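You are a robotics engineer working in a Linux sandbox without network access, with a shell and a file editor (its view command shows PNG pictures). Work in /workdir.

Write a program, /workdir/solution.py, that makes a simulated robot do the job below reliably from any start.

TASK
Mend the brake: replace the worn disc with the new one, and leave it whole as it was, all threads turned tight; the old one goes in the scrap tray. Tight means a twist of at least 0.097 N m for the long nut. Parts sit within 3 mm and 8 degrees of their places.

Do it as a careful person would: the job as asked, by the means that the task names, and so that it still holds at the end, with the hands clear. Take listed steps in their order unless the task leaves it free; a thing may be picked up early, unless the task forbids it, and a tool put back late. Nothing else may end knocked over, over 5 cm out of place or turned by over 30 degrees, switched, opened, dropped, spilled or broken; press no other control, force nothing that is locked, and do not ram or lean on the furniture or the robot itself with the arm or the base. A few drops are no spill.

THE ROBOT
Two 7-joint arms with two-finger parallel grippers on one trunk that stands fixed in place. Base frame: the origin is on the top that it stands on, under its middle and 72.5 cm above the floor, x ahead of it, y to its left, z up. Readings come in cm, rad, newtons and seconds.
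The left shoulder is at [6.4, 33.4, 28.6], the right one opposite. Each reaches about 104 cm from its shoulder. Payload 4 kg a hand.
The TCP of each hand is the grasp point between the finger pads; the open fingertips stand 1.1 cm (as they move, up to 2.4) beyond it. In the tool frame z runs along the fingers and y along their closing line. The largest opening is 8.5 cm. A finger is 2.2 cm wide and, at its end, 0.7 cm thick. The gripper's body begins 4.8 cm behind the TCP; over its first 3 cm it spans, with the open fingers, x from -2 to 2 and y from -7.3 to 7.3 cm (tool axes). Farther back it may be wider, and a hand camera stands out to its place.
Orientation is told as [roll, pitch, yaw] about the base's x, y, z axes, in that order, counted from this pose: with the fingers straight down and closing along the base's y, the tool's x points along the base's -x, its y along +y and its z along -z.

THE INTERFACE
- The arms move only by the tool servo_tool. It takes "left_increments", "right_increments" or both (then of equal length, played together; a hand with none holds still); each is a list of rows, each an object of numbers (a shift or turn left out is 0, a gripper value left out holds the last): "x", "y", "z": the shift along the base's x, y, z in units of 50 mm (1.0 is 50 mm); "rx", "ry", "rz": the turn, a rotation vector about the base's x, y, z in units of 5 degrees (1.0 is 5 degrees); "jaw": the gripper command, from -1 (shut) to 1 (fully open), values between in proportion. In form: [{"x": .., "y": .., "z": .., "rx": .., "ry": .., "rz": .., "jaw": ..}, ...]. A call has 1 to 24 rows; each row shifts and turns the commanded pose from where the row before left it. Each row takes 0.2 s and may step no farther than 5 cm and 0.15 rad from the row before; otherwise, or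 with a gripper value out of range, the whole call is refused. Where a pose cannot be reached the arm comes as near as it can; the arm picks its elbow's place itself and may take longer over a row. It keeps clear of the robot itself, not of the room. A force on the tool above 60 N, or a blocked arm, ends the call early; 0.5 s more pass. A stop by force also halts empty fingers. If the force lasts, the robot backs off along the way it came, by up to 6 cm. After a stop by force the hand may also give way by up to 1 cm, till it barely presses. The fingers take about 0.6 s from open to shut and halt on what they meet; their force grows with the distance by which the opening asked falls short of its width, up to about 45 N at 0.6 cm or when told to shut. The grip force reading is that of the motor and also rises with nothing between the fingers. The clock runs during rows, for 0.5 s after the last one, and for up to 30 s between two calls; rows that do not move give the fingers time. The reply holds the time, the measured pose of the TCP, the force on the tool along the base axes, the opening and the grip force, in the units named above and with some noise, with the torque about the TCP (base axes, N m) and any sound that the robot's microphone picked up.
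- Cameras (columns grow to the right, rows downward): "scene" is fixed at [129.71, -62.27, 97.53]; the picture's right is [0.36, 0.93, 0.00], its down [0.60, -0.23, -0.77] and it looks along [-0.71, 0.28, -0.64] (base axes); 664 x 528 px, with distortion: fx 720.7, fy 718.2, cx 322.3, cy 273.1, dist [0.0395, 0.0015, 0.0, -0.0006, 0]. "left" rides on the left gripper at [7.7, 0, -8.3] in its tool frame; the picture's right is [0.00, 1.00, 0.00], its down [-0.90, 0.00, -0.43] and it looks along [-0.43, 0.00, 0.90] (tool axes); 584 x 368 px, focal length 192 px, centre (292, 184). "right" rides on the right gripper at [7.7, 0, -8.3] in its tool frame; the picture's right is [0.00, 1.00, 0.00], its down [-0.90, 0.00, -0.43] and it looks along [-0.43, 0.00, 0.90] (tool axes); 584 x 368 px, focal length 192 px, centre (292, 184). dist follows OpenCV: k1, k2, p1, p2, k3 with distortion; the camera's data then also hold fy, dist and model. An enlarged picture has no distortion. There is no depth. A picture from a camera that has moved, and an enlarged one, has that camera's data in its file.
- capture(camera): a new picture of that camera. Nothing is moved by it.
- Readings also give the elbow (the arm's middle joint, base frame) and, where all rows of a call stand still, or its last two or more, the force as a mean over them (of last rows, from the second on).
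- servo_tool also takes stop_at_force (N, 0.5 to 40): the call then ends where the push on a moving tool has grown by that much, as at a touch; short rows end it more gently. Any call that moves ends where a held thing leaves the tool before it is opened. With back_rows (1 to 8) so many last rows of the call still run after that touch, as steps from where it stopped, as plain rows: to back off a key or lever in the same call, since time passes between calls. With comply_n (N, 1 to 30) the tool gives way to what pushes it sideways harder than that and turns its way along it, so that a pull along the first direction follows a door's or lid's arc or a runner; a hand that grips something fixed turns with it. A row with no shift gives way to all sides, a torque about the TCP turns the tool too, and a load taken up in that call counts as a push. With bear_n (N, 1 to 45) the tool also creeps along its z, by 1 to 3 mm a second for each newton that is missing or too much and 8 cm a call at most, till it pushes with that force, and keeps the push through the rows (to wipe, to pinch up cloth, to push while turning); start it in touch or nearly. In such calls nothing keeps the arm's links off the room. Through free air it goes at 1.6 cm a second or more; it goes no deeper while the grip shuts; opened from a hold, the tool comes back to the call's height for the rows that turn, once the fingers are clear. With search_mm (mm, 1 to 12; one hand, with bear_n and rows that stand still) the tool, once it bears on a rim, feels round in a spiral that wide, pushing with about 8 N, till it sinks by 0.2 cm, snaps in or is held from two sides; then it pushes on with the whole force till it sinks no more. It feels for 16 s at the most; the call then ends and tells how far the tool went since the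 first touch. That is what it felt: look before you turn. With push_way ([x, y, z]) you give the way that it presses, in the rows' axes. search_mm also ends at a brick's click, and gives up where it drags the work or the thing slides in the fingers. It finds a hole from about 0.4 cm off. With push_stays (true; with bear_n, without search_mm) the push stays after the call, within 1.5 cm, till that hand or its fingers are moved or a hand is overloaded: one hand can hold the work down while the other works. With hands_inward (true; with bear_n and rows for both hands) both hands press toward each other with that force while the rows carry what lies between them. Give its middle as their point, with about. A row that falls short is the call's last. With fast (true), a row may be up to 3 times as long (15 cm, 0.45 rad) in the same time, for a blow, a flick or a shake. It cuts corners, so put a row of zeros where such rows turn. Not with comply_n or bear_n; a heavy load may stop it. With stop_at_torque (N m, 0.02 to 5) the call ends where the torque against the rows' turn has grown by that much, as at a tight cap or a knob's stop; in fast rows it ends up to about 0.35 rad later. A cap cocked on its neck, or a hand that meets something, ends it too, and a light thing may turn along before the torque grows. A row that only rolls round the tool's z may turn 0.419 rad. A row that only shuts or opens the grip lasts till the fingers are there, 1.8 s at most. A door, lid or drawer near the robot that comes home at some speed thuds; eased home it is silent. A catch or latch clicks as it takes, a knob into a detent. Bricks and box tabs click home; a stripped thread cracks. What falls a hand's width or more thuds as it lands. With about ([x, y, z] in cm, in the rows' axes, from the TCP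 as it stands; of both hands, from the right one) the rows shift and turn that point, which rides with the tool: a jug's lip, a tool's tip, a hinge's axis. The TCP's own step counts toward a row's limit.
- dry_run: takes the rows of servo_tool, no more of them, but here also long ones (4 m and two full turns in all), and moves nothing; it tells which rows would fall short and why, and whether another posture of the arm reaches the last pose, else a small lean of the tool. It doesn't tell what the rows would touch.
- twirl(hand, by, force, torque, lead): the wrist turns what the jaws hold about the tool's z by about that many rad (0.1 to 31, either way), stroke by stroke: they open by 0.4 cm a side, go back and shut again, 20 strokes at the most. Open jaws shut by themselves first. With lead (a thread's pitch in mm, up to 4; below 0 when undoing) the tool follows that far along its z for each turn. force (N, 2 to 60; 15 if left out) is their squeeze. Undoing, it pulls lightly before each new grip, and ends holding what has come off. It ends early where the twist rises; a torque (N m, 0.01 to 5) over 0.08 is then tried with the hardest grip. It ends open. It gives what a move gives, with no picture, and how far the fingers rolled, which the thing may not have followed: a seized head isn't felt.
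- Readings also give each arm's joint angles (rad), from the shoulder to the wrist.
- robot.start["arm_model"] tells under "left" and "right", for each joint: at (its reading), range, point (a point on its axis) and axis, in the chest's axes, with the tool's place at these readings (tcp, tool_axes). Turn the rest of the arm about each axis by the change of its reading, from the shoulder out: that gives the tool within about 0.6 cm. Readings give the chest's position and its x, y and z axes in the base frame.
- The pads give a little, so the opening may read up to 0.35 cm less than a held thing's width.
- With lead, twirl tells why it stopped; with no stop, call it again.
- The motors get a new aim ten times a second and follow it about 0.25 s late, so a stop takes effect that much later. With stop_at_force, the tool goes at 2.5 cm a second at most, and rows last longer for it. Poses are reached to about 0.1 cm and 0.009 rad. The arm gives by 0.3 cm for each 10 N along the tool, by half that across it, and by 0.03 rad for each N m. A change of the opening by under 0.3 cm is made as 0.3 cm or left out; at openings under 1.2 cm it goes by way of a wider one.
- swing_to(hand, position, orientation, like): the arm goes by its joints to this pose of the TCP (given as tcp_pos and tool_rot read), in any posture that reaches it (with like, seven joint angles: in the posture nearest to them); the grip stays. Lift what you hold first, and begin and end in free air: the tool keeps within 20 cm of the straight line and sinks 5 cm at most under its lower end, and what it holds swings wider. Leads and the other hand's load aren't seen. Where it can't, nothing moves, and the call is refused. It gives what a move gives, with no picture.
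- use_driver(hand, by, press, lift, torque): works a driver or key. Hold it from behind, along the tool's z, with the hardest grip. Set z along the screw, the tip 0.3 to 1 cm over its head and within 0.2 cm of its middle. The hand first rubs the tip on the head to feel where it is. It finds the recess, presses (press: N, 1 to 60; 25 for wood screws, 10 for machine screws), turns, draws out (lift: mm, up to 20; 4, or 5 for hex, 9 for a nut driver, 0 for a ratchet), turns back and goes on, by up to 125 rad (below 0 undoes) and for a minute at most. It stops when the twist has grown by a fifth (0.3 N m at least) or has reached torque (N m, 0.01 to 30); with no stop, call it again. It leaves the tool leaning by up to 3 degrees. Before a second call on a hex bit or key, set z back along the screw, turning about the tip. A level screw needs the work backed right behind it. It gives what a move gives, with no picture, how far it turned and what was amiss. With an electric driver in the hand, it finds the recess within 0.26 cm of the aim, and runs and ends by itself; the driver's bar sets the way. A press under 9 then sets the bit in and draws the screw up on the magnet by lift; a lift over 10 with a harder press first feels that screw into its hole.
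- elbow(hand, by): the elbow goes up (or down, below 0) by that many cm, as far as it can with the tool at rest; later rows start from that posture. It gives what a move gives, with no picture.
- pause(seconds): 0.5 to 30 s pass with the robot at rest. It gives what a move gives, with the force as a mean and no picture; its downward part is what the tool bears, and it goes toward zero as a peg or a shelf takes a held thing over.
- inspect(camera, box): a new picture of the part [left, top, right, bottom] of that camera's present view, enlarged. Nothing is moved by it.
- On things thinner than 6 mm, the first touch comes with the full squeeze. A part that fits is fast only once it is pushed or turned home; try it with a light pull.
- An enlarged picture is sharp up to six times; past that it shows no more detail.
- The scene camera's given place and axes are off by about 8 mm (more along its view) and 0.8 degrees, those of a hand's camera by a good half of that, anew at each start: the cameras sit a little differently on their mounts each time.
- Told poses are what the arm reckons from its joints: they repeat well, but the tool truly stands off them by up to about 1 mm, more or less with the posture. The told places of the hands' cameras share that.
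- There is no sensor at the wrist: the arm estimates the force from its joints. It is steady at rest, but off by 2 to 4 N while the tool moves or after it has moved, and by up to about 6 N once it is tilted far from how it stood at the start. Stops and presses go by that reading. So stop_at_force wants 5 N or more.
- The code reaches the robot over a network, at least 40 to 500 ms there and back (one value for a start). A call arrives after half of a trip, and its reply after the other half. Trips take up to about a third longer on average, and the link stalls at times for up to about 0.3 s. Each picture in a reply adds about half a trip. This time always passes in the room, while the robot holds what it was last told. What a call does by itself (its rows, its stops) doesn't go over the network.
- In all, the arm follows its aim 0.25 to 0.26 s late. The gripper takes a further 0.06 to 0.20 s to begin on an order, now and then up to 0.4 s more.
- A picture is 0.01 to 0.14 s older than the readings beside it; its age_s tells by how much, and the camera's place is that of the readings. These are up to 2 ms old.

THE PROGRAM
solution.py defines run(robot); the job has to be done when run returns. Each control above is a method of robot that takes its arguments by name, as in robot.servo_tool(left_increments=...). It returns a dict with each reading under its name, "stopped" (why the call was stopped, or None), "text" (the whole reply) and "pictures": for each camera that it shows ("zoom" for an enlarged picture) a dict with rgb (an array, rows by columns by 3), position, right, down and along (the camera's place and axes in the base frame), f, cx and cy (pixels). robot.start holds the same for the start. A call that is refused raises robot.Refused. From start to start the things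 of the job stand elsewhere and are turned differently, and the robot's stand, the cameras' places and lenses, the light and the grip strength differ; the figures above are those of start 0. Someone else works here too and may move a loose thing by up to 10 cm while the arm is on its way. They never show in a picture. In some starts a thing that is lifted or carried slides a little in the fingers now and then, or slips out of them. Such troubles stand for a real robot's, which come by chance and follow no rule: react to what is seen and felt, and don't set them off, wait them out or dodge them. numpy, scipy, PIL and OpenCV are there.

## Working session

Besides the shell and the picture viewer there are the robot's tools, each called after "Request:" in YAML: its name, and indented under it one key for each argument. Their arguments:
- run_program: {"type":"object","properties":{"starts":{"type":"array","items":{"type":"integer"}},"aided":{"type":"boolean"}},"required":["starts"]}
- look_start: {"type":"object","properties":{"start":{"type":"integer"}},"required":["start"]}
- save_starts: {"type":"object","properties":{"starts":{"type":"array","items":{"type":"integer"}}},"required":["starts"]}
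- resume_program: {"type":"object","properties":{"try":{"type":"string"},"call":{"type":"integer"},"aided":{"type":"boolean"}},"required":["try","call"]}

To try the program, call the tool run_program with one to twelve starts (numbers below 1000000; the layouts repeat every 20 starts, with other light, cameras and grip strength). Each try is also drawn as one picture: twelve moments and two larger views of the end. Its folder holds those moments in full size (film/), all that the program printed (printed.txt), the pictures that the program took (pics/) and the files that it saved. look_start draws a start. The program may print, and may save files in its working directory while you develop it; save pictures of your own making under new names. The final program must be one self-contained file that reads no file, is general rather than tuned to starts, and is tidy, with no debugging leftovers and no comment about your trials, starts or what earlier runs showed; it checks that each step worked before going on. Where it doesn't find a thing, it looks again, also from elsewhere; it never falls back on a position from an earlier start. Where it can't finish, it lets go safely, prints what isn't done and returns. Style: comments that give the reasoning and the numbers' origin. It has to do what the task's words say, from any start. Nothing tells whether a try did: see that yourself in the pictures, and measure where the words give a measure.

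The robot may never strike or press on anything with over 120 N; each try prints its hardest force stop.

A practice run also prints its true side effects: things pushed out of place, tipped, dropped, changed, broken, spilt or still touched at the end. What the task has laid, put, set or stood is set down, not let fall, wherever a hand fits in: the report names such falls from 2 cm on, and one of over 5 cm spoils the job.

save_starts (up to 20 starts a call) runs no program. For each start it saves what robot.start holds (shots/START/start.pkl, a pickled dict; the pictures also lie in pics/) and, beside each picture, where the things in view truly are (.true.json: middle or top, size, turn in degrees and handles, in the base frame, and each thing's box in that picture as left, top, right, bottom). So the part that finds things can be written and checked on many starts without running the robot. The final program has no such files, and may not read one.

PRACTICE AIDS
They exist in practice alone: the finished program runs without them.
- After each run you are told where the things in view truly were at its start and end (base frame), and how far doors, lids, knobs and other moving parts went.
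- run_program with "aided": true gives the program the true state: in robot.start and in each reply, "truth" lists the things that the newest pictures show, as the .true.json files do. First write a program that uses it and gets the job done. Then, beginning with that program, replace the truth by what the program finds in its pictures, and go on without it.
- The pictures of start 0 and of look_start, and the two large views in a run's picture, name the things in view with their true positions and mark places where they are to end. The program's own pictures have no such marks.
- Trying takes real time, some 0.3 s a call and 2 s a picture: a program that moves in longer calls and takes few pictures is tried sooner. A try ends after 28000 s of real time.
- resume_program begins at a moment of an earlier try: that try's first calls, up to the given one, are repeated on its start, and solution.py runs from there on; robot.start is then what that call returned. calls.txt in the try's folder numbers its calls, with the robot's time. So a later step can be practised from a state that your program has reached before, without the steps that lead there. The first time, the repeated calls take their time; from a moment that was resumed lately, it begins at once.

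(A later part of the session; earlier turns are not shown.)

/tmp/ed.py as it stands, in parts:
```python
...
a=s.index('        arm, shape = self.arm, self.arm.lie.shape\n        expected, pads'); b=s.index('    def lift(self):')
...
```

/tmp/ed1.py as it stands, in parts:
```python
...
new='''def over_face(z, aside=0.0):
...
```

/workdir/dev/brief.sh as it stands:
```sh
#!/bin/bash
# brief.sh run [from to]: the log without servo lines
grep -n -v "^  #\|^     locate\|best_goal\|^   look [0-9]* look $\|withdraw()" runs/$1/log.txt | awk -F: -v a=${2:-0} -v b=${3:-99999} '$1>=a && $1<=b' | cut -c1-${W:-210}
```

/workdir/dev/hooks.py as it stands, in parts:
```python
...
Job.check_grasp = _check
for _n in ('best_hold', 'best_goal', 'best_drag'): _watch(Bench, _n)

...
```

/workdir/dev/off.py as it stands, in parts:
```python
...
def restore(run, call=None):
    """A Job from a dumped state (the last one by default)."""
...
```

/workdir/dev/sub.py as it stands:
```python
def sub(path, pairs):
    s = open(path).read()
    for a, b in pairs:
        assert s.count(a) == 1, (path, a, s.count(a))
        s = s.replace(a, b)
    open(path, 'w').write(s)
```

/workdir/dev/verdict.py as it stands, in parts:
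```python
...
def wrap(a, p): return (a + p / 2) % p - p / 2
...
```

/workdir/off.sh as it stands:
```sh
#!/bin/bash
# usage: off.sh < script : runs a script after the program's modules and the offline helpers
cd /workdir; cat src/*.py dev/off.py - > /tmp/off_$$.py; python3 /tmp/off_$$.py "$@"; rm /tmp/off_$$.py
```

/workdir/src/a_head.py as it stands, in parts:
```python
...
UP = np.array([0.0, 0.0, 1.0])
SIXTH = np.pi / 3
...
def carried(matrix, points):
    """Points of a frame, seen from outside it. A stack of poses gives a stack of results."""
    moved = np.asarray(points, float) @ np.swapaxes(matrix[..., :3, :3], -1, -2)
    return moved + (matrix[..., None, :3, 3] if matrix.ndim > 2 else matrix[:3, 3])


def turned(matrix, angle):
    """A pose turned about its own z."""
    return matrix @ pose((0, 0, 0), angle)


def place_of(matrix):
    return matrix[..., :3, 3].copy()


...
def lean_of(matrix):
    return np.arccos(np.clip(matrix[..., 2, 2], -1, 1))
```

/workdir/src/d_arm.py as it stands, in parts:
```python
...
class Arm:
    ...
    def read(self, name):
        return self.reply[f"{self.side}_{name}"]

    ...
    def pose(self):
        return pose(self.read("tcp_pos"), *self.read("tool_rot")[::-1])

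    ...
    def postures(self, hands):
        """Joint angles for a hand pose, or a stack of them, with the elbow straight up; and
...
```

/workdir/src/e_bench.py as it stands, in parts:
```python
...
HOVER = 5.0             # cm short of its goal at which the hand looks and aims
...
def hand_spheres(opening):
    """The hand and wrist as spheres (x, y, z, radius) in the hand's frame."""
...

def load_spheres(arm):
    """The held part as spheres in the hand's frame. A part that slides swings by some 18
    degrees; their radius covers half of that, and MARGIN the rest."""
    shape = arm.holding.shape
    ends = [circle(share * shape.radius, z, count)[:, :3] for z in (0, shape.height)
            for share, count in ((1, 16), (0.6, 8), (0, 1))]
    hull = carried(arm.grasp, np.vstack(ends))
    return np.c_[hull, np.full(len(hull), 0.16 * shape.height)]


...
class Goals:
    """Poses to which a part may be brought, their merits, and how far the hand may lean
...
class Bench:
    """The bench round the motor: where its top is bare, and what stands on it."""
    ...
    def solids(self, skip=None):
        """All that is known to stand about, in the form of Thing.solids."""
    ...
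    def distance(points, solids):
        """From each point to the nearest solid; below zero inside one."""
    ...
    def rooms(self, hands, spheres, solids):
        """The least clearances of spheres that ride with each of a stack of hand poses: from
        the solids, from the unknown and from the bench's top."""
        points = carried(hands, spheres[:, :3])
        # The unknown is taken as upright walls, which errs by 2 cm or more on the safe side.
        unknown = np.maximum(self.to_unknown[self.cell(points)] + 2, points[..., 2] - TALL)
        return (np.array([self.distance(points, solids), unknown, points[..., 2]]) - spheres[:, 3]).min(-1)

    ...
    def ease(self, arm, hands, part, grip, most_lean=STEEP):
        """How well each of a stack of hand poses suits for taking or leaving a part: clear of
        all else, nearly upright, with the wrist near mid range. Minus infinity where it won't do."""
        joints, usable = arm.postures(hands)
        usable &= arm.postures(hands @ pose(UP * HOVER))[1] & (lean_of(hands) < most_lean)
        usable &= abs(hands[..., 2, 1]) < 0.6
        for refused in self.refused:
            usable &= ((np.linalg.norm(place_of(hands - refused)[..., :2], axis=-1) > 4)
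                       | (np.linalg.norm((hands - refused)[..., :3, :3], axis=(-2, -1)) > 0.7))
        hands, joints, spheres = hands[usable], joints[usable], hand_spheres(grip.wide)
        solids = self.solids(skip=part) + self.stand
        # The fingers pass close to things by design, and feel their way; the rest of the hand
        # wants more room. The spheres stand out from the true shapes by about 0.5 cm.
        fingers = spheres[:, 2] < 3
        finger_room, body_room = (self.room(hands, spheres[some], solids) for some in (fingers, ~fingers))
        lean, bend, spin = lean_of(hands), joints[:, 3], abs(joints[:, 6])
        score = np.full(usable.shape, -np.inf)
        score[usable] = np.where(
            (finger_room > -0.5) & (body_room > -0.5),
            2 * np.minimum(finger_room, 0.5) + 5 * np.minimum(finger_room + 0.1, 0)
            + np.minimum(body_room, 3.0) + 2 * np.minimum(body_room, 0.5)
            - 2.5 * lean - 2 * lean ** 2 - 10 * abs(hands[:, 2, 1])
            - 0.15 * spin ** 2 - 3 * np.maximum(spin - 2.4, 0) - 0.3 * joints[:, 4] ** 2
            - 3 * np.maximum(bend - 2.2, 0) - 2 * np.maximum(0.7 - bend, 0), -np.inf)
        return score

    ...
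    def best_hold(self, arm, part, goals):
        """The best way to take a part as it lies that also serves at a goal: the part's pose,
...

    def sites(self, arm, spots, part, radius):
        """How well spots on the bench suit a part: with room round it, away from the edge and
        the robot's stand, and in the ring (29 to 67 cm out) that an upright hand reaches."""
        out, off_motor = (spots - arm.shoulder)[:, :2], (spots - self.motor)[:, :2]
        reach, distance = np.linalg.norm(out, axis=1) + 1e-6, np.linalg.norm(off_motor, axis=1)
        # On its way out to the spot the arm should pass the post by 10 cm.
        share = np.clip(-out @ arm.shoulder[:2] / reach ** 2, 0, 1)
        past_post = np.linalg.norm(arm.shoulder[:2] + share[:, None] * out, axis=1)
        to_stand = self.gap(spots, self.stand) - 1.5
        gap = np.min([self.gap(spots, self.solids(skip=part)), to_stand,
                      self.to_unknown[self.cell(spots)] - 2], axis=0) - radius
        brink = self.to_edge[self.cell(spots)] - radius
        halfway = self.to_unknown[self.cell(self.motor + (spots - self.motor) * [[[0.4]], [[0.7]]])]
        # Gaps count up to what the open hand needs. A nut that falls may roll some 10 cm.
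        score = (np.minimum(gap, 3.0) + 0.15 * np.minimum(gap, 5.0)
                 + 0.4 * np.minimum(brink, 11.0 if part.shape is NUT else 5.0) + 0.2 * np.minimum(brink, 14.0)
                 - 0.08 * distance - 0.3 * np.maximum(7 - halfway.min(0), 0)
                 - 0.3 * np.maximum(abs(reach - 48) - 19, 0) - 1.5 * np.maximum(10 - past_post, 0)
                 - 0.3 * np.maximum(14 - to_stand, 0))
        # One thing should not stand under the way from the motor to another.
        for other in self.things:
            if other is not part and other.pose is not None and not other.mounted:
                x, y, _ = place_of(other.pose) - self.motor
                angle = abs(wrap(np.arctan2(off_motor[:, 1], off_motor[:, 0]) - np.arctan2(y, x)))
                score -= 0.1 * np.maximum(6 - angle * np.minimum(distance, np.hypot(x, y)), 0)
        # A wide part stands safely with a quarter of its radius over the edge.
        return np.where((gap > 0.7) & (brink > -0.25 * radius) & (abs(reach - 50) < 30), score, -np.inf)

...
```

```bash
cd /workdir; PYTHONDONTWRITEBYTECODE=1 PYTHONPATH=dev python3 - <<'E'
from sub import sub
sub('src/e_bench.py', [("""        fingers = spheres[:, 2] < 3
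        finger_room, body_room = (self.room(hands, spheres[some], solids) for some in (fingers, ~fingers))
""", """        fingers, body = spheres[spheres[:, 2] < 3], spheres[spheres[:, 2] >= 3]
        # The hand comes and goes along its fingers, so the camera sweeps a way of its own.
        body = np.vstack([body + [0, 0, back, 0] for back in (0, HOVER / 2, HOVER)])
        finger_room, body_room = (self.room(hands, some, solids) for some in (fingers, body))
""")])
E
cat > dev/room20.py <<'E'
# the room of the hand at every hold of a plain run, by the states saved in a run
for d in sorted(glob.glob(f'runs/{sys.argv[1]}_start*')):
    log = open(d + '/log.txt').read()
    calls = re.findall(r'STEP 7 .*\nSTATE step (\d+)', log)
    if not calls: continue
    job = restore(d[5:], int(calls[0])); b, arm = job.bench, job.arm
    job.new.seat = job.worn.seat; out = []
    t = time.process_time()
    for part in (job.new, job.magnet, *job.nuts, job.hood):
        ways = 6 if part.shape.period == SIXTH else 1
        h = b.best_hold(arm, part, Goals([turned(part.seat, k * SIXTH) for k in range(ways)], lean=part.seat_lean))
        if h is None: out.append('NO')
        else:
            S = hand_spheres(h[1].wide); S = S[S[:, 2] >= 3]
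            room = [b.room((h[0] @ h[2] @ pose(UP * k))[None], S, b.solids(skip=part) + b.stand)[0] for k in (0, 2.5, 5)]
            out.append(f'{np.degrees(lean_of(h[2])):2.0f}d {min(room):4.1f}')
        part.pose = part.seat
    print(d[5:], ' | '.join(out), 'hood', f'{time.process_time()-t:.1f}s', flush=True)
E
for r in 036 033 032; do ./off.sh $r < dev/room20.py & done; wait
```

```text
036_start2000 30d  4.0 | 15d  3.0 |  0d  3.0 |  0d  4.3 |  0d  3.7 |  0d  4.3 hood 0.1s
033_start209 10d  2.4 |  0d  5.9 |  0d  3.9 |  0d  3.0 |  0d  3.9 |  0d  8.2 hood 0.1s
032_start1000 30d  4.3 |  0d  6.6 |  0d  2.8 |  0d  3.5 |  0d  3.2 |  5d  6.0 hood 0.1s
036_start2005  0d  3.2 |  0d  4.5 |  0d  3.7 |  0d  2.9 |  0d  3.0 |  0d  7.3 hood 0.2s
033_start210  0d  3.2 |  0d  5.6 |  0d  3.5 |  0d  2.8 |  0d  3.8 |  0d  4.2 hood 0.2s
036_start2008 25d  2.5 |  0d  5.6 |  0d  3.7 | NO |  0d  2.8 |  0d  6.1 hood 0.1s
032_start1001  0d  2.4 |  0d  3.1 |  0d  2.9 |  0d  2.8 |  0d  4.1 |  0d  4.4 hood 0.2s
033_start211  0d  3.6 | 25d  3.1 |  0d  3.2 |  0d  3.6 |  0d  5.3 |  0d  6.7 hood 0.1s
036_start2017  5d  4.2 | 10d  5.8 |  0d  2.9 |  0d  2.7 |  0d  3.3 | 10d  3.1 hood 0.1s
032_start1002  0d  4.0 | 10d  4.9 |  0d  3.1 |  0d  3.5 |  0d  2.7 |  0d  8.4 hood 0.1s
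033_start212 20d  2.7 |  0d  5.6 |  0d  3.7 |  0d  2.7 |  0d  3.2 |  0d  3.1 hood 0.1s
032_start1003 15d  4.2 |  0d  3.6 |  0d  2.9 |  0d  3.8 |  0d  2.7 |  0d  7.8 hood 0.1s
036_start309  5d  2.9 |  0d  6.6 |  0d  2.9 |  0d  2.9 |  0d  3.1 |  0d  8.3 hood 0.1s
032_start1004 25d  1.8 |  0d  4.7 |  0d  3.0 |  0d  2.8 |  0d  3.2 |  0d  8.6 hood 0.1s
033_start213 10d  2.4 |  0d  3.1 |  0d  3.3 |  0d  3.6 |  0d  4.4 |  0d  7.0 hood 0.1s
036_start310  0d  3.3 |  5d  5.5 |  0d  3.6 |  0d  3.3 |  0d  3.7 |  0d  4.0 hood 0.2s
033_start214 25d  3.2 |  0d  3.7 |  0d  3.3 |  0d  3.4 |  0d  2.1 |  0d  9.0 hood 0.1s
032_start1005  0d  3.4 |  0d  4.3 |  0d  3.0 |  0d  2.9 |  0d  3.1 |  0d  7.3 hood 0.2s
036_start312 20d  3.1 |  0d  5.6 |  0d  4.1 |  0d  3.5 |  0d  2.7 |  0d  3.4 hood 0.1s
032_start1006 30d  0.7 |  0d  5.7 |  0d  3.2 |  0d  3.8 |  0d  3.6 |  0d  6.1 hood 0.1s
033_start215 10d  5.3 |  0d  3.1 |  0d  4.3 |  0d  2.8 |  0d  5.4 |  0d  4.7 hood 0.1s
036_start313  5d  2.7 |  0d  5.2 |  0d  4.0 |  0d  4.5 |  0d  3.0 |  0d  6.9 hood 0.1s
033_start216  0d  4.4 |  0d  3.4 |  0d  2.8 |  0d  2.9 |  0d  2.5 |  0d  3.4 hood 0.2s
032_start1007 10d  5.5 |  0d  6.3 |  0d  3.9 |  0d  5.3 |  0d  2.9 |  0d  4.7 hood 0.1s
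036_start314 25d  3.0 |  0d  3.8 |  0d  3.2 |  0d  3.5 |  0d  3.0 |  0d  9.0 hood 0.1s
033_start217  5d  4.8 | 10d  5.8 |  0d  3.0 |  0d  2.6 |  0d  3.5 | 10d  3.3 hood 0.1s
032_start1008 25d  2.0 |  0d  5.1 |  0d  3.6 |  0d  3.2 |  0d  2.1 |  0d  6.5 hood 0.1s
036_start316  0d  4.2 |  0d  3.1 |  0d  3.5 |  0d  2.4 |  0d  3.0 |  0d  3.1 hood 0.2s
033_start218  0d  3.3 |  5d  3.8 |  0d  3.0 |  0d  4.5 |  0d  2.8 |  0d  7.3 hood 0.2s
036_start318  0d  3.6 |  0d  7.1 |  0d  2.8 |  0d  3.8 |  0d  2.8 |  0d  7.2 hood 0.2s
032_start1011  0d  3.8 | 20d  2.6 |  0d  3.1 |  0d  3.3 |  0d  5.0 |  0d  6.8 hood 0.1s
033_start219 15d  4.4 |  5d  5.0 |  0d  3.3 |  0d  2.4 |  0d  4.7 |  0d  8.1 hood 0.1s
036_start319 15d  3.6 |  0d  3.7 |  0d  2.8 |  0d  4.1 |  0d  3.4 |  0d  8.1 hood 0.1s
032_start1015 10d  5.2 |  0d  5.8 |  0d  3.9 |  0d  4.2 |  0d  3.3 |  0d  4.8 hood 0.1s
033_start231  0d  3.5 | 20d  2.5 |  0d  3.3 |  0d  3.4 |  0d  5.2 |  0d  6.8 hood 0.1s
032_start1017  5d  5.1 | 10d  6.0 |  0d  3.0 |  0d  2.7 |  0d  3.6 | 10d  3.3 hood 0.1s
```

```bash
cd /workdir; ./off.sh <<'E'
for run in ('036_start2000', '032_start1006'):
    log = open(f'runs/{run}/log.txt').read()
    job = restore(run, int(re.findall(r'STEP 7 .*\nSTATE step (\d+)', log)[0])); b, arm = job.bench, job.arm
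    job.new.seat = job.worn.seat; part = job.new
    print(run, [(p.name, place_of(p.pose).round(0)[:2]) for p in job.parts])
    for hood in (job.hood.pose, pose((35.1,-34.2,0)), pose((70,0,0))):
        job.hood.pose = hood
        h = b.best_hold(arm, part, Goals([turned(part.seat, k * SIXTH) for k in range(6)], lean=part.seat_lean))
        if h is None: print('NO'); continue
        S = hand_spheres(h[1].wide); S = S[S[:, 2] >= 3]
        H = h[0] @ h[2]
        room = [b.room((H @ pose(UP * k))[None], S, b.solids(skip=part) + b.stand)[0] for k in (0, 2.5, 5)]
        p = carried(H, S[:, :3]); a = Bench.distance(p, b.solids(skip=part) + b.stand) - S[:, 3]
        print(place_of(hood).round(), np.degrees(Rotation.from_matrix(H[:3,:3]).as_euler('xyz')).round(), np.round(room, 1), S[a.argmin()], p[a.argmin()].round(), arm.postures(H)[0].round(1))
E
```

```text
036_start2000 [('hood', array([67., -4.])), ('long nut 1', array([ 50., -13.])), ('long nut 2', array([ 51., -26.])), ('long nut 3', array([ 52., -17.])), ('magnet', array([ 17., -15.])), ('worn disc', array([ 65., -19.])), ('new disc', array([ 20., -32.]))]
[67. -4.  0.] [  0. -30. 174.] [4.3 4.1 4. ] [-5.5 -2.2 16.5  3. ] [ 34. -31.  15.] [-0.   0.7  0.   2.3 -0.1  0.7 -0. ]
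NO
[70.  0.  0.] [  0. -30. 174.] [4.3 4.1 4. ] [-5.5 -2.2 16.5  3. ] [ 34. -31.  15.] [-0.   0.7  0.   2.3 -0.1  0.7 -0. ]
032_start1006 [('hood', array([52., -8.])), ('long nut 1', array([ 51., -26.])), ('long nut 2', array([ 47., -29.])), ('long nut 3', array([ 68., -10.])), ('magnet', array([66., -1.])), ('worn disc', array([ 63., -23.])), ('new disc', array([ 16., -23.]))]
[52. -8.  0.] [   0.  -30. -138.] [1.7 1.1 0.7] [-7.9  0.   8.5  2.6] [ 24. -15.   7.] [ 0.8  0.7  0.   2.3 -0.   0.7 -0. ]
[ 35. -34.   0.] [   0.  -30. -138.] [1.7 1.1 0.7] [-7.9  0.   8.5  2.6] [ 24. -15.   7.] [ 0.8  0.7  0.   2.3 -0.   0.7 -0. ]
[70.  0.  0.] [   0.  -30. -138.] [1.7 1.1 0.7] [-7.9  0.   8.5  2.6] [ 24. -15.   7.] [ 0.8  0.7  0.   2.3 -0.   0.7 -0. ]
```

```bash
cd /workdir; PYTHONDONTWRITEBYTECODE=1 PYTHONPATH=dev python3 - <<'E'
from sub import sub
sub('src/e_bench.py', [("""        fingers, body = spheres[spheres[:, 2] < 3], spheres[spheres[:, 2] >= 3]
        # The hand comes and goes along its fingers, so the camera sweeps a way of its own.
        body = np.vstack([body + [0, 0, back, 0] for back in (0, HOVER / 2, HOVER)])
        finger_room, body_room = (self.room(hands, some, solids) for some in (fingers, body))
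""", """        finger_room, body_room = (self.room(hands, spheres, solids) for spheres in swept_spheres(grip))
"""),
("""        hands, joints, spheres = hands[usable], joints[usable], hand_spheres(grip.wide)
        solids = self.solids(skip=part) + self.stand
""", """        hands, joints, solids = hands[usable], joints[usable], self.solids(skip=part) + self.stand
"""),
("""def load_spheres(arm):""", '''def swept_spheres(grip):
    """The fingers' spheres at a hold, and the other ones all along the way in and out."""
    spheres = hand_spheres(grip.wide)
    fingers = spheres[:, 2] < 3
    return spheres[fingers], np.vstack([spheres[~fingers] + [0, 0, back, 0] for back in (0, HOVER / 2, HOVER)])


def load_spheres(arm):'''),
("""        # One thing should not stand under the way from the motor to another.
        for other in self.things:
            if other is not part and other.pose is not None and not other.mounted:
                x, y, _ = place_of(other.pose) - self.motor
                angle = abs(wrap(np.arctan2(off_motor[:, 1], off_motor[:, 0]) - np.arctan2(y, x)))
                score -= 0.1 * np.maximum(6 - angle * np.minimum(distance, np.hypot(x, y)), 0)
""", """        # It should stand neither under the way from the motor to another loose thing, nor
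        # within 2 cm of where the hand has to go to take that.
        for other in self.things:
            if other is not part and other.pose is not None and not other.mounted:
                x, y, _ = place_of(other.pose) - self.motor
                angle = abs(wrap(np.arctan2(off_motor[:, 1], off_motor[:, 0]) - np.arctan2(y, x)))
                score -= 0.1 * np.maximum(6 - angle * np.minimum(distance, np.hypot(x, y)), 0)
                score -= 2 * np.maximum(2 - self.room_left(arm, other, spots, radius, part.shape.height), 0)
"""),
("""    def sites(self, arm, spots, part, radius):""", '''    def room_left(self, arm, other, spots, radius, height):
        """The room that a cylinder on each of some spots leaves the hand that takes another thing."""
        best = isinstance(other, Part) and self.best_hold(arm, other, Goals(other.pose))
        if not best:
            return np.inf
        where, grip, hold = best
        hands = np.tile(where @ hold, (len(spots), 1, 1))
        hands[:, :3, 3] -= spots
        return self.rooms(hands, np.vstack(swept_spheres(grip)), [(np.eye(4), 0, 0, radius, height)])[0]

    def sites(self, arm, spots, part, radius):'''),
])
E
sed -i "s/^for _n in ('best_hold', 'best_goal', 'best_drag'): _watch(Bench, _n)/_bh = Bench.best_hold\nfor _n in ('best_hold', 'best_goal', 'best_drag'): _watch(Bench, _n)\n_wbh = Bench.best_hold\nBench.best_hold = lambda *a: (_bh if _sys._getframe(1).f_code.co_name == 'room_left' else _wbh)(*a)/" dev/hooks.py; time ./off.sh < dev/plan20.py
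```

```text
0 [ 35. -18.] z19 [67, -4] p0 z17 [49, -8] p0 z17 [50, -23] p0 z17 [52, -13] p0 z18 [17, -15] p15 | scrap 0 30 15 0 0 0 0 4.4s
1 [ 55. -18.] z19 [73, -27] p0 z17 [42, -6] p0 z17 [38, -11] p0 z17 [69, -10] p0 z18 [28, -5] p0 | scrap 20 5 0 0 0 0 0 5.0s
2 [ 45. -18.] z19 [63, -6] p0 z17 [49, -4] p0 z17 [60, -20] p0 z17 [60, -28] p0 z18 [27, -22] p10 | scrap 0 0 10 0 0 0 0 4.8s
3 [ 45. -18.] z19 [61, 3] p0 z17 [33, -5] p0 z17 [31, -12] p0 z18 [29, -7] p0 z18 [19, -9] p5 | scrap 0 20 5 0 0 0 0 4.8s
4 [ 45. -18.] z19 [62, -15] p0 z17 [53, -4] p0 z17 [28, -12] p0 z17 [49, -2] p0 z18 [64, 0] p0 | scrap 5 25 0 0 0 0 0 4.8s
5 [ 55. -18.] z19 [36, -13] p0 z17 [55, -4] p0 z17 [61, -5] p0 z17 [70, -23] p0 z18 [29, 1] p0 | scrap 25 10 0 0 0 0 0 5.3s
6 [ 35. -18.] z19 [52, -8] p0 z17 [51, -26] p0 z17 [47, -26] p0 z17 [64, -10] p0 z18 [66, 1] p0 | scrap 0 30 0 0 0 0 0 4.6s
7 [ 35. -18.] z19 [52, -17] p0 z18 [60, -8] p0 z17 [65, -15] p0 z16 [65, -10] p0 z18 [65, 1] p0 | scrap 0 10 0 0 0 0 0 5.2s
8 [ 45. -18.] z19 [28, -14] p0 z17 [61, -26] p0 z18 [60, -15] p0 z17 [57, -28] p0 z18 [72, -33] p0 | scrap 0 25 0 0 0 0 0 5.0s
9 [ 55. -18.] z19 [37, -22] p0 z17 [55, -4] p0 z17 [45, -4] p0 z17 [68, -8] p0 z18 [35, -6] p0 | scrap 15 10 0 0 0 0 0 5.5s
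10 [ 55. -18.] z19 [35, -26] p0 z17 [63, -5] p0 z18 [68, -10] p0 z17 [72, -24] p0 z18 [70, 2] p5 | scrap 15 0 5 0 0 0 0 5.1s
11 [ 13. -15.] z19 [28, -2] p0 z18 [25, -23] p0 z17 [22, -27] p0 z17 [28, -19] p0 z18 [18, -46] p25 | scrap 10 0 25 0 0 0 0 4.4s
12 [ 45. -18.] z19 [27, -8] p0 z17 [59, -9] p0 z17 [63, -23] p0 z17 [60, -17] p0 z18 [65, 5] p0 | scrap 5 20 0 0 0 0 0 5.0s
13 [ 55. -18.] z19 [37, -14] p0 z17 [47, -4] p0 z18 [68, -8] p0 z17 [72, -12] p0 z18 [28, -1] p0 | scrap 5 10 0 0 0 0 0 5.4s
14 [ 45. -18.] z19 [69, -9] p0 z17 [59, 0] p0 z18 [58, -11] p0 z17 [51, -30] p0 z18 [29, -15] p0 | scrap 0 25 0 0 0 0 0 4.4s
15 [ 18. -15.] z19 [25, 1] p0 z18 [29, -28] p0 z17 [24, -28] p0 z17 [26, -32] p0 z18 [33, 24] p0 | scrap 15 10 0 0 0 0 0 4.3s
16 [ 55. -18.] z19 [30, -14] p0 z17 [68, -10] p0 z18 [66, -5] p0 z17 [70, -6] p0 z18 [19, -3] p0 | scrap 5 0 0 0 0 0 0 4.9s
17 [18.  5.] z19 [14, -13] p10 z17 [30, -3] p0 z17 [30, 12] p0 z17 [32, 2] p0 z18 [30, -24] p5 | scrap 0 5 5 0 0 0 10 4.4s
18 [ 55. -18.] z19 [72, -27] p0 z17 [69, -11] p0 z17 [38, -12] p0 z17 [40, -26] p0 z18 [23, -15] p10 | scrap 15 0 10 0 0 0 0 4.4s
19 [ 45. -18.] z19 [63, -26] p0 z17 [61, -2] p0 z18 [65, -5] p0 z17 [60, -12] p0 z18 [70, 6] p10 | scrap 10 15 10 0 0 0 0 4.3s
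real	1m37.991s
user	1m33.341s
sys	0m3.907s
```

```bash
cd /workdir; n=$(grep -n "STEP 12" runs/036_start312/log.txt | cut -d: -f1); sed -n "$n,\$p" runs/036_start312/log.txt | grep -v "locate\|best_goal" | cut -c1-300 | head -75
```

```text
STEP 12 fit the hood
STATE step 217
 take_off(hood) -> None 
 best_hold(hood) -> ([26.97,-7.0,0.0]@[15.2,0.0,0.0],.,[0.0,0.0,9.4]@[-150.0,0.0,0.0]) 
  #218 1506s travel<_chaos_travel<approach n24  p[29.62,-9.57,15.83] r[-0.002,0.0,-2.92] F[0.9,1.6,2.1] o5.45 q[0.9,0.3,0.1,2.1,-0.1,0.8,-0.5]  
  #219 1508s travel<_chaos_travel<approach n6  p[26.94,-6.99,14.51] r[-0.002,0.002,-2.349] F[-0.1,0.8,2.4] o5.45 q[0.9,0.3,0.0,2.1,-0.0,0.7,-0.1]  
   look 60 look 
  #221 1510s go<approach<pick n1  p[26.98,-7.02,12.5] r[-0.002,0.0,-2.351] F[-0.5,0.0,-0.9] o5.45 q[0.9,0.3,0.0,2.1,-0.0,0.7,-0.1]  
  #222 1511s go<approach<pick n1  p[26.98,-6.98,12.37] r[-0.002,0.002,-2.351] F[-0.4,0.1,-0.4] o5.45 q[0.9,0.3,0.0,2.1,-0.0,0.7,-0.1]  
  #223 1513s lower<approach<pick n8 {'stop_at_force': 6.0} p[27.02,-6.99,9.42] r[-0.002,0.0,-2.351] F[-0.5,-0.2,1.4] o5.45 q[0.9,0.4,0.0,2.2,-0.0,0.6,-0.1]  
  #224 1515s jaw<pick<take n1  p[27.03,-6.99,9.45] r[-0.002,0.0,-2.351] F[0.9,0.9,0.8] o3.75 q[0.9,0.4,0.0,2.2,-0.0,0.6,-0.1]  
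 pick(hood) -> True 
  #225 1517s rise<lift<take n5  p[26.99,-7.01,10.91] r[-0.002,0.002,-2.351] F[0.2,1.2,-0.9] o3.75 q[0.9,0.4,0.0,2.2,-0.0,0.6,-0.1]  
   look 61 check_grasp [('hood', (27.0, -7.0, 5.8), 15.0, 0)]
 check_grasp hood 0.92/0.93 fit [0.08,0.03,-9.47]@[149.9,-0.1,-0.2] was [0.04,-0.0,-9.45]@[149.9,-0.1,-0.1] 
  #227 1522s travel<_chaos_travel<bring n17  p[44.96,-17.99,28.6] r[-0.003,-0.002,-2.62] F[0.1,0.7,-1.2] o3.75 q[0.6,0.3,0.3,1.6,-0.1,1.3,0.2]  
   look 62 check_grasp [('hood', (44.9, -18.0, 23.5), 0.0, 0)]
 check_grasp hood 0.89/0.89 fit [0.1,-0.01,-9.45]@[149.9,-0.0,-0.1] was [0.04,0.0,-9.45]@[149.9,-0.1,-0.1] 
  #229 1524s go<seat<put_on n2  p[44.96,-17.98,25.03] r[-0.003,0.0,-2.62] F[1.8,0.1,-1.2] o3.75 q[0.6,0.3,0.3,1.7,-0.1,1.2,0.2]  
  #230 1529s lower<seat<put_on n24 {'stop_at_force': 6.0} p[44.99,-18.02,19.79] r[-0.003,0.0,-2.618] F[0.9,0.4,-1.0] o3.73 q[0.5,0.4,0.2,1.8,-0.1,1.0,0.3] stopped in row 22 (right hand): the force on the tool changed by as much as was asked; the commanded pose now lies on th 
  #231 1530s lower<seat<put_on n6 {'stop_at_force': 6.0} p[45.01,-17.99,19.79] r[-0.003,0.0,-2.618] F[0.7,0.7,-1.5] o3.73 q[0.5,0.4,0.2,1.8,-0.1,1.0,0.3] stopped in row 4 (right hand): the force on the tool changed by as much as was asked; the commanded pose now lies on the 
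  #232 1548s press<seat<put_on n2 {'push_way': [0,0,-1],'bear_n': 10,'search_mm': 4} p[44.93,-17.95,19.73] r[0.002,0.004,-2.569] F[2.2,-0.3,8.1] o3.73 q[0.5,0.4,0.2,1.8,-0.1,1.0,0.3]  ['the right tool went since the first touch: [-0.11, 0.0, -0.01]']
  #233 1551s press<seat<put_on n12 {'push_way': [0,0,-1],'bear_n': 35} p[45.0,-18.0,19.61] r[0.002,0.016,-2.569] F[-6.2,-5.8,34.9] o3.73 q[0.5,0.4,0.2,1.8,-0.1,1.0,0.3]  ['heard: snap']
 TROUBLE in put_on the hood does not go home
STATE recover 233
  #234 1554s rise<lift<free_hand n12  p[44.75,-17.92,23.66] r[-0.005,0.005,-2.569] F[1.1,-0.2,-2.5] o3.73 q[0.5,0.3,0.2,1.7,-0.1,1.1,0.3]  ['heard: pop']
   look 63 check_grasp [('nut', (49.3, -20.5, 14.4), -140.0, 0), ('hood', (44.7, -17.9, 18.1), 0.0, 1)]
 check_grasp hood 0.86/0.86 fit [0.1,-0.01,-9.93]@[149.9,-0.1,-0.1] was [0.04,0.0,-9.45]@[149.9,-0.1,-0.1] CHANGED [0.1,-0.01,-9.93]@[149.9,-0.1,-0.1]
  #236 1559s travel<_chaos_travel<bring n15  p[24.68,-8.87,13.48] r[-0.009,-0.014,-2.096] F[1.9,0.7,-2.1] o3.73 q[0.8,0.3,-0.1,2.2,0.0,0.7,0.1]  
  #237 1561s travel<_chaos_travel<bring n3  p[25.09,-9.0,15.36] r[-0.003,-0.002,-2.096] F[-0.4,-0.3,-2.5] o3.73 q[0.8,0.2,-0.1,2.2,0.0,0.7,0.1]  
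   look 64 check_grasp [('hood', (25.1, -9.0, 9.7), 27.0, 0)]
 check_grasp hood 0.86/0.86 fit [0.05,-0.04,-10.0]@[149.9,-0.1,0.0] was [0.1,-0.01,-9.93]@[149.9,-0.1,-0.1] 
  #239 1562s go<set_down<park n1  p[25.09,-8.97,14.83] r[-0.003,-0.004,-2.094] F[-0.1,0.8,-1.7] o3.73 q[0.8,0.2,-0.1,2.2,0.0,0.7,0.1]  
  #240 1566s lower<set_down<park n21 {'stop_at_force': 6.0} p[25.08,-8.93,9.95] r[-0.003,-0.002,-2.096] F[-0.4,-0.1,-1.2] o3.73 q[0.9,0.4,-0.0,2.2,0.0,0.5,0.1] stopped in row 16 (right hand): the force on the tool changed by as much as was asked; the commanded pose now lies on th 
  #241 1568s lower<set_down<park n9 {'stop_at_force': 6.0} p[25.08,-8.91,9.92] r[-0.003,-0.002,-2.094] F[-1.0,1.3,0.1] o3.73 q[0.9,0.4,-0.0,2.2,0.0,0.5,0.1] stopped in row 3 (right hand): the force on the tool changed by as much as was asked; the commanded pose now lies on the 
  #242 1569s jaw<let_go<set_down n1  p[25.12,-8.99,9.91] r[-0.003,-0.002,-2.094] F[-0.7,0.9,1.0] o5.47 q[0.9,0.4,-0.0,2.2,0.0,0.5,0.1]  
  #243 1571s go<let_go<set_down n6  p[25.13,-8.97,14.94] r[-0.003,-0.002,-2.094] F[0.5,0.4,-0.3] o5.47 q[0.9,0.2,-0.0,2.2,0.0,0.7,0.1]  
 set_down() -> True 
   look 65 look [('hood', (25.1, -9.0, 4.3), 27.0, 0)]
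 park() -> True 
  #245 1576s travel<_chaos_travel<withdraw n17  p[44.92,-18.02,37.97] r[0.0,0.002,-2.77] F[-0.3,1.0,0.0] o5.47 q[0.5,0.2,0.2,1.3,-0.1,1.6,0.1]  
 withdraw() -> None 
 recover() -> None 
 take_off(hood) -> None 
 best_hold(hood) -> ([25.05,-8.98,0.0]@[29.9,0.0,0.0],.,[0.0,0.0,9.4]@[-165.0,0.0,0.0]) 
  #246 1581s travel<_chaos_travel<approach n17  p[24.98,-8.93,14.43] r[0.005,-0.002,-2.356] F[-0.4,-0.2,0.9] o5.47 q[0.9,0.2,-0.0,2.2,0.0,0.7,-0.1]  
   look 66 look 
  #248 1582s go<approach<pick n1  p[25.01,-8.94,12.42] r[0.005,-0.002,-2.356] F[0.1,-0.3,0.2] o5.47 q[0.9,0.3,-0.0,2.2,0.0,0.6,-0.1]  
  #249 1585s lower<approach<pick n8 {'stop_at_force': 6.0} p[25.03,-8.99,9.45] r[0.005,0.0,-2.356] F[1.7,2.2,-0.3] o5.47 q[0.9,0.4,-0.0,2.3,0.0,0.5,-0.1]  
  #250 1586s jaw<pick<take n1  p[25.01,-9.01,9.46] r[0.005,0.0,-2.356] F[1.0,2.4,-0.1] o3.75 q[0.9,0.4,-0.0,2.3,0.0,0.5,-0.1]  
 pick(hood) -> True 
  #251 1588s rise<lift<take n5  p[25.0,-8.99,10.89] r[0.005,0.0,-2.356] F[1.1,0.2,-2.2] o3.75 q[0.9,0.3,-0.0,2.2,0.0,0.6,-0.1]  
   look 67 check_grasp [('hood', (25.0, -9.0, 5.8), 27.0, 0)]
 check_grasp hood 0.88/0.90 fit [0.02,-0.05,-9.45]@[164.9,-0.0,0.3] was [-0.03,-0.0,-9.46]@[164.9,0.1,0.3] 
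  #253 1593s travel<_chaos_travel<bring n18  p[44.92,-17.97,28.65] r[0.005,0.003,-2.876] F[-0.2,-0.9,-1.9] o3.75 q[0.5,0.3,0.2,1.6,-0.1,1.3,-0.0]  
   look 68 check_grasp [('hood', (45.0, -17.9, 23.5), -3.0, 0)]
 check_grasp hood 0.90/0.90 fit [0.01,-0.09,-9.47]@[164.9,0.1,0.3] was [-0.03,0.0,-9.46]@[164.9,0.1,0.3] 
  #255 1595s go<seat<put_on n2  p[44.87,-18.0,25.03] r[0.005,0.004,-2.875] F[0.8,-0.2,0.5] o3.75 q[0.6,0.3,0.3,1.7,-0.1,1.2,-0.0]  
  #256 1601s lower<seat<put_on n24 {'stop_at_force': 6.0} p[44.92,-17.96,19.31] r[0.005,0.004,-2.875] F[-0.4,-0.2,-0.3] o3.75 q[0.5,0.4,0.2,1.8,-0.1,1.0,-0.0] stopped in row 24 (right hand): the force on the tool changed by as much as was asked; the commanded pose now lies on th 
  #257 1602s lower<seat<put_on n5 {'stop_at_force': 6.0} p[44.9,-17.94,19.32] r[0.009,0.002,-2.876] F[0.2,-0.2,-0.1] o3.75 q[0.5,0.4,0.2,1.8,-0.1,1.0,-0.0] stopped in row 4 (right hand): the force on the tool changed by as much as was asked; the commanded pose now lies on the 
  #258 1606s press<seat<put_on n12 {'push_way': [0,0,-1],'bear_n': 35} p[44.9,-18.01,19.16] r[0.007,0.012,-2.878] F[-8.8,-5.0,33.1] o3.75 q[0.5,0.4,0.2,1.8,-0.1,1.0,-0.0]  ['heard: snap']
  #259 1607s jaw<let_go<put_on n1  p[44.9,-18.01,19.15] r[0.007,0.012,-2.878] F[-0.1,0.3,1.3] o5.41 q[0.5,0.4,0.2,1.8,-0.1,1.0,-0.0]  
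  #260 1609s go<let_go<put_on n6  p[44.82,-17.97,22.54] r[0.01,-0.002,-2.88] F[-0.2,0.3,-0.9] o5.41 q[0.6,0.3,0.2,1.7,-0.1,1.1,-0.0]  
  #261 1610s go<let_go<put_on n2  p[44.76,-18.0,24.13] r[0.005,0.012,-2.88] F[1.1,0.4,-0.8] o5.41 q[0.5,0.3,0.2,1.7,-0.1,1.1,-0.0]  
   look 69 look [('hood', (45.0, -18.0, 14.0), -3.0, 0)]
 put_on(hood) -> None 
STATE finish 262
  #263 1614s travel<_chaos_travel<withdraw n9  p[44.98,-18.04,37.95] r[-0.001,0.0,-2.775] F[0.4,1.2,0.9] o5.41 q[0.5,0.2,0.2,1.3,-0.1,1.6,0.1]  
 withdraw() -> None 
cpu 37.049393841
```

```bash
cd /workdir; n=$(grep -n "TROUBLE" runs/036_start2017/log.txt | head -1 | cut -d: -f1); W=200 dev/brief.sh 036_start2017 $((n-8)) $((n+230))
```

```text
273: pick(long nut 1) -> True 
275:   look 43 check_grasp [('nut', (29.7, -0.8, 2.5), -179.0, 0)]
276: check_grasp long nut 1 0.95/0.95 fit [0.08,0.03,-3.17]@[120.3,0.6,0.1] was [0.06,0.0,-3.22]@[120.3,0.3,-0.1] 
279: TROUBLE in put_on the long nut 1 slipped out of the fingers
280:STATE recover 165
284:   look 44 look [('nut', (23.0, -5.4, 0.7), 98.0, 90)]
286: identify(long nut 1) -> False [26.7  6.3  1. ] None mounted False
305: take_bearings(long nut 1) -> None None
306: identify(long nut 1) -> False [22.9 -4.7  1. ] None mounted False
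308: identify(long nut 1) -> False [-100.5  -19.1    1. ] None mounted False
310: identify(long nut 1) -> False [-101.1  -17.5    1. ] None mounted False
314: identify(long nut 1) -> False [26.7  6.3  1. ] None mounted False
317: identify(long nut 1) -> True [22.8 -4.8  1. ] [21.9,-5.41,0.63]@[96.7,0.0,90.0] mounted False
318: hunt(long nut 1) -> None [21.9,-5.41,0.63]@[96.7,0.0,90.0]
323: identify(hood) -> True [ 13.7 -13.2   4.3] [13.71,-12.64,0.0]@[-15.1,0.0,0.0] mounted False
324: hunt(hood) -> None [13.71,-12.64,0.0]@[-15.1,0.0,0.0]
329: identify(long nut 3) -> True [28.6 -4.9  1. ] [28.67,-4.7,0.0]@[-59.4,0.0,0.0] mounted False
330: hunt(long nut 3) -> None [28.67,-4.7,0.0]@[-59.4,0.0,0.0]
331: recover() -> None 
332: take_off(long nut 1) -> None 
333: best_hold(long nut 1) -> None 
334: pick(long nut 1) -> False 
335: best_hold(long nut 1) -> ([21.9,-5.41,0.63]@[96.7,0.0,90.0],.,[0.0,1.73,2.82]@[-90.0,-35.0,0.0]) 
344: best_hold(long nut 1) -> ([21.98,-5.46,0.63]@[97.7,0.0,90.0],.,[0.0,1.73,2.82]@[-90.0,-35.0,0.0]) 
354: best_hold(long nut 1) -> ([21.95,-5.49,0.63]@[99.7,0.0,90.0],.,[0.0,2.05,2.5]@[90.0,55.0,-0.0]) 
364: best_hold(long nut 1) -> ([21.89,-5.57,0.63]@[99.0,0.0,90.0],.,[0.0,2.05,2.5]@[90.0,55.0,-0.0]) 
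373: best_hold(long nut 1) -> None 
374: pick(long nut 1) -> False 
375: best_hold(long nut 1) -> ([23.86,-5.26,0.63]@[-81.0,0.0,90.0],.,[0.0,1.9,1.0]@[180.0,0.0,90.0]) 
382: pick(long nut 1) -> True 
384:   look 65 check_grasp [('nut', (23.0, -5.4, 2.2), 97.0, 90)]
385: check_grasp long nut 1 0.94/0.94 fit [-0.04,-0.88,-1.83]@[179.7,0.3,90.2] was [-0.02,-1.0,-1.82]@[179.8,0.1,90.1] 
389:   look 66 check_grasp [('nut', (25.7, -10.9, 4.9), -151.0, 90)]
390: check_grasp long nut 1 0.80/0.93 fit [-0.08,-0.94,-1.56]@[178.8,0.5,90.8] was [-0.02,-1.0,-1.82]@[179.8,0.1,90.1] CHANGED [-0.08,-0.94,-1.56]@[178.8,0.5,90.8]
396: set_down() -> True 
397:   look 67 look [('nut', (25.7, -10.9, 0.7), -149.0, 90)]
399: park() -> True 
400: shift(long nut 1) -> None 
401: best_hold(long nut 1) -> None 
402: pick(long nut 1) -> False 
403: best_hold(long nut 1) -> ([25.09,-9.99,0.63]@[31.0,0.0,90.0],.,[0.0,2.0,2.61]@[90.0,50.0,0.0]) 
411: pick(long nut 1) -> True 
413:   look 69 check_grasp [('nut', (25.6, -11.0, 2.2), -150.0, 90)]
414: check_grasp long nut 1 0.88/0.90 fit [0.76,0.09,-3.13]@[-90.7,-0.0,50.7] was [0.7,-0.0,-3.19]@[-90.3,-0.3,50.0] 
418:   look 70 check_grasp [('nut', (24.8, -9.9, 5.1), 30.0, 0)]
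419: check_grasp long nut 1 0.90/0.90 fit [0.76,-0.02,-3.25]@[-90.3,-0.3,50.2] was [0.7,0.0,-3.19]@[-90.3,-0.3,50.0] 
425: set_down() -> True 
426:   look 71 look [('nut', (24.7, -9.8, 1.0), 30.0, 0)]
428: park() -> True 
429: shift(long nut 1) -> None 
430: best_hold(long nut 1) -> ([24.74,-9.71,0.0]@[-90.4,0.0,0.0],.,[0.0,0.0,3.25]@[-60.0,0.0,0.0]) 
439: pick(long nut 1) -> True 
441:   look 73 check_grasp [('nut', (24.7, -9.7, 2.1), 30.0, 1)]
442: check_grasp long nut 1 0.80/0.88 fit [-0.11,0.03,-3.48]@[59.8,0.0,-1.0] was [0.02,0.0,-3.26]@[60.2,-0.0,0.2] CHANGED [-0.02,0.04,-3.64]@[60.2,0.1,0.0]
445:   look 74 check_grasp [('nut', (20.5, 9.4, 18.7), 88.0, 1)]
446: check_grasp long nut 1 0.88/0.88 fit [-0.07,-0.05,-3.57]@[60.2,0.1,0.3] was [-0.02,0.04,-3.64]@[60.2,0.1,0.0] 
456:   look 75 look [('nut', (20.5, 9.3, 14.3), 66.0, 0)]
458: put_on(long nut 1) -> None 
459:STEP 10 fit the long nut 2
460: take_off(long nut 2) -> None 
461: best_hold(long nut 2) -> ([29.63,10.31,0.0]@[-30.0,0.0,0.0],.,[0.0,0.0,3.25]@[-120.0,0.0,0.0]) 
468: pick(long nut 2) -> True 
470:   look 77 check_grasp [('nut', (29.8, 10.2, 2.5), -90.0, 0)]
471: check_grasp long nut 2 0.99/0.99 fit [-0.04,0.02,-3.22]@[119.8,0.0,0.0] was [-0.05,0.0,-3.25]@[119.8,-0.0,-0.2] 
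474:   look 78 check_grasp [('nut', (13.0, 5.0, 18.7), -91.0, 0)]
475: check_grasp long nut 2 1.00/1.00 fit [-0.06,0.0,-3.21]@[119.8,-0.2,-0.0] was [-0.05,0.0,-3.25]@[119.8,-0.0,-0.2] 
485:   look 79 look [('nut', (13.0, 5.0, 14.3), -106.0, 0), ('nut', (20.5, 9.3, 14.3), 67.0, 0)]
487: put_on(long nut 2) -> None 
488:STEP 11 fit the long nut 3
489: take_off(long nut 3) -> None 
490: best_hold(long nut 3) -> ([28.67,-4.7,0.0]@[-59.4,0.0,0.0],.,[0.0,0.0,3.25]@[-120.0,0.0,0.0]) 
497: pick(long nut 3) -> True 
499:   look 81 check_grasp [('nut', (28.8, -4.9, 2.5), 179.0, 0)]
500: check_grasp long nut 3 0.88/0.91 fit [-0.06,0.03,-3.12]@[119.1,1.3,-1.1] was [-0.02,0.0,-3.26]@[119.9,0.1,0.3] 
503:   look 82 check_grasp [('nut', (20.5, 0.7, 18.8), -91.0, 0)]
504: check_grasp long nut 3 0.94/0.94 fit [-0.05,-0.06,-3.25]@[119.9,-0.2,0.3] was [-0.02,0.0,-3.26]@[119.9,0.1,0.3] 
```

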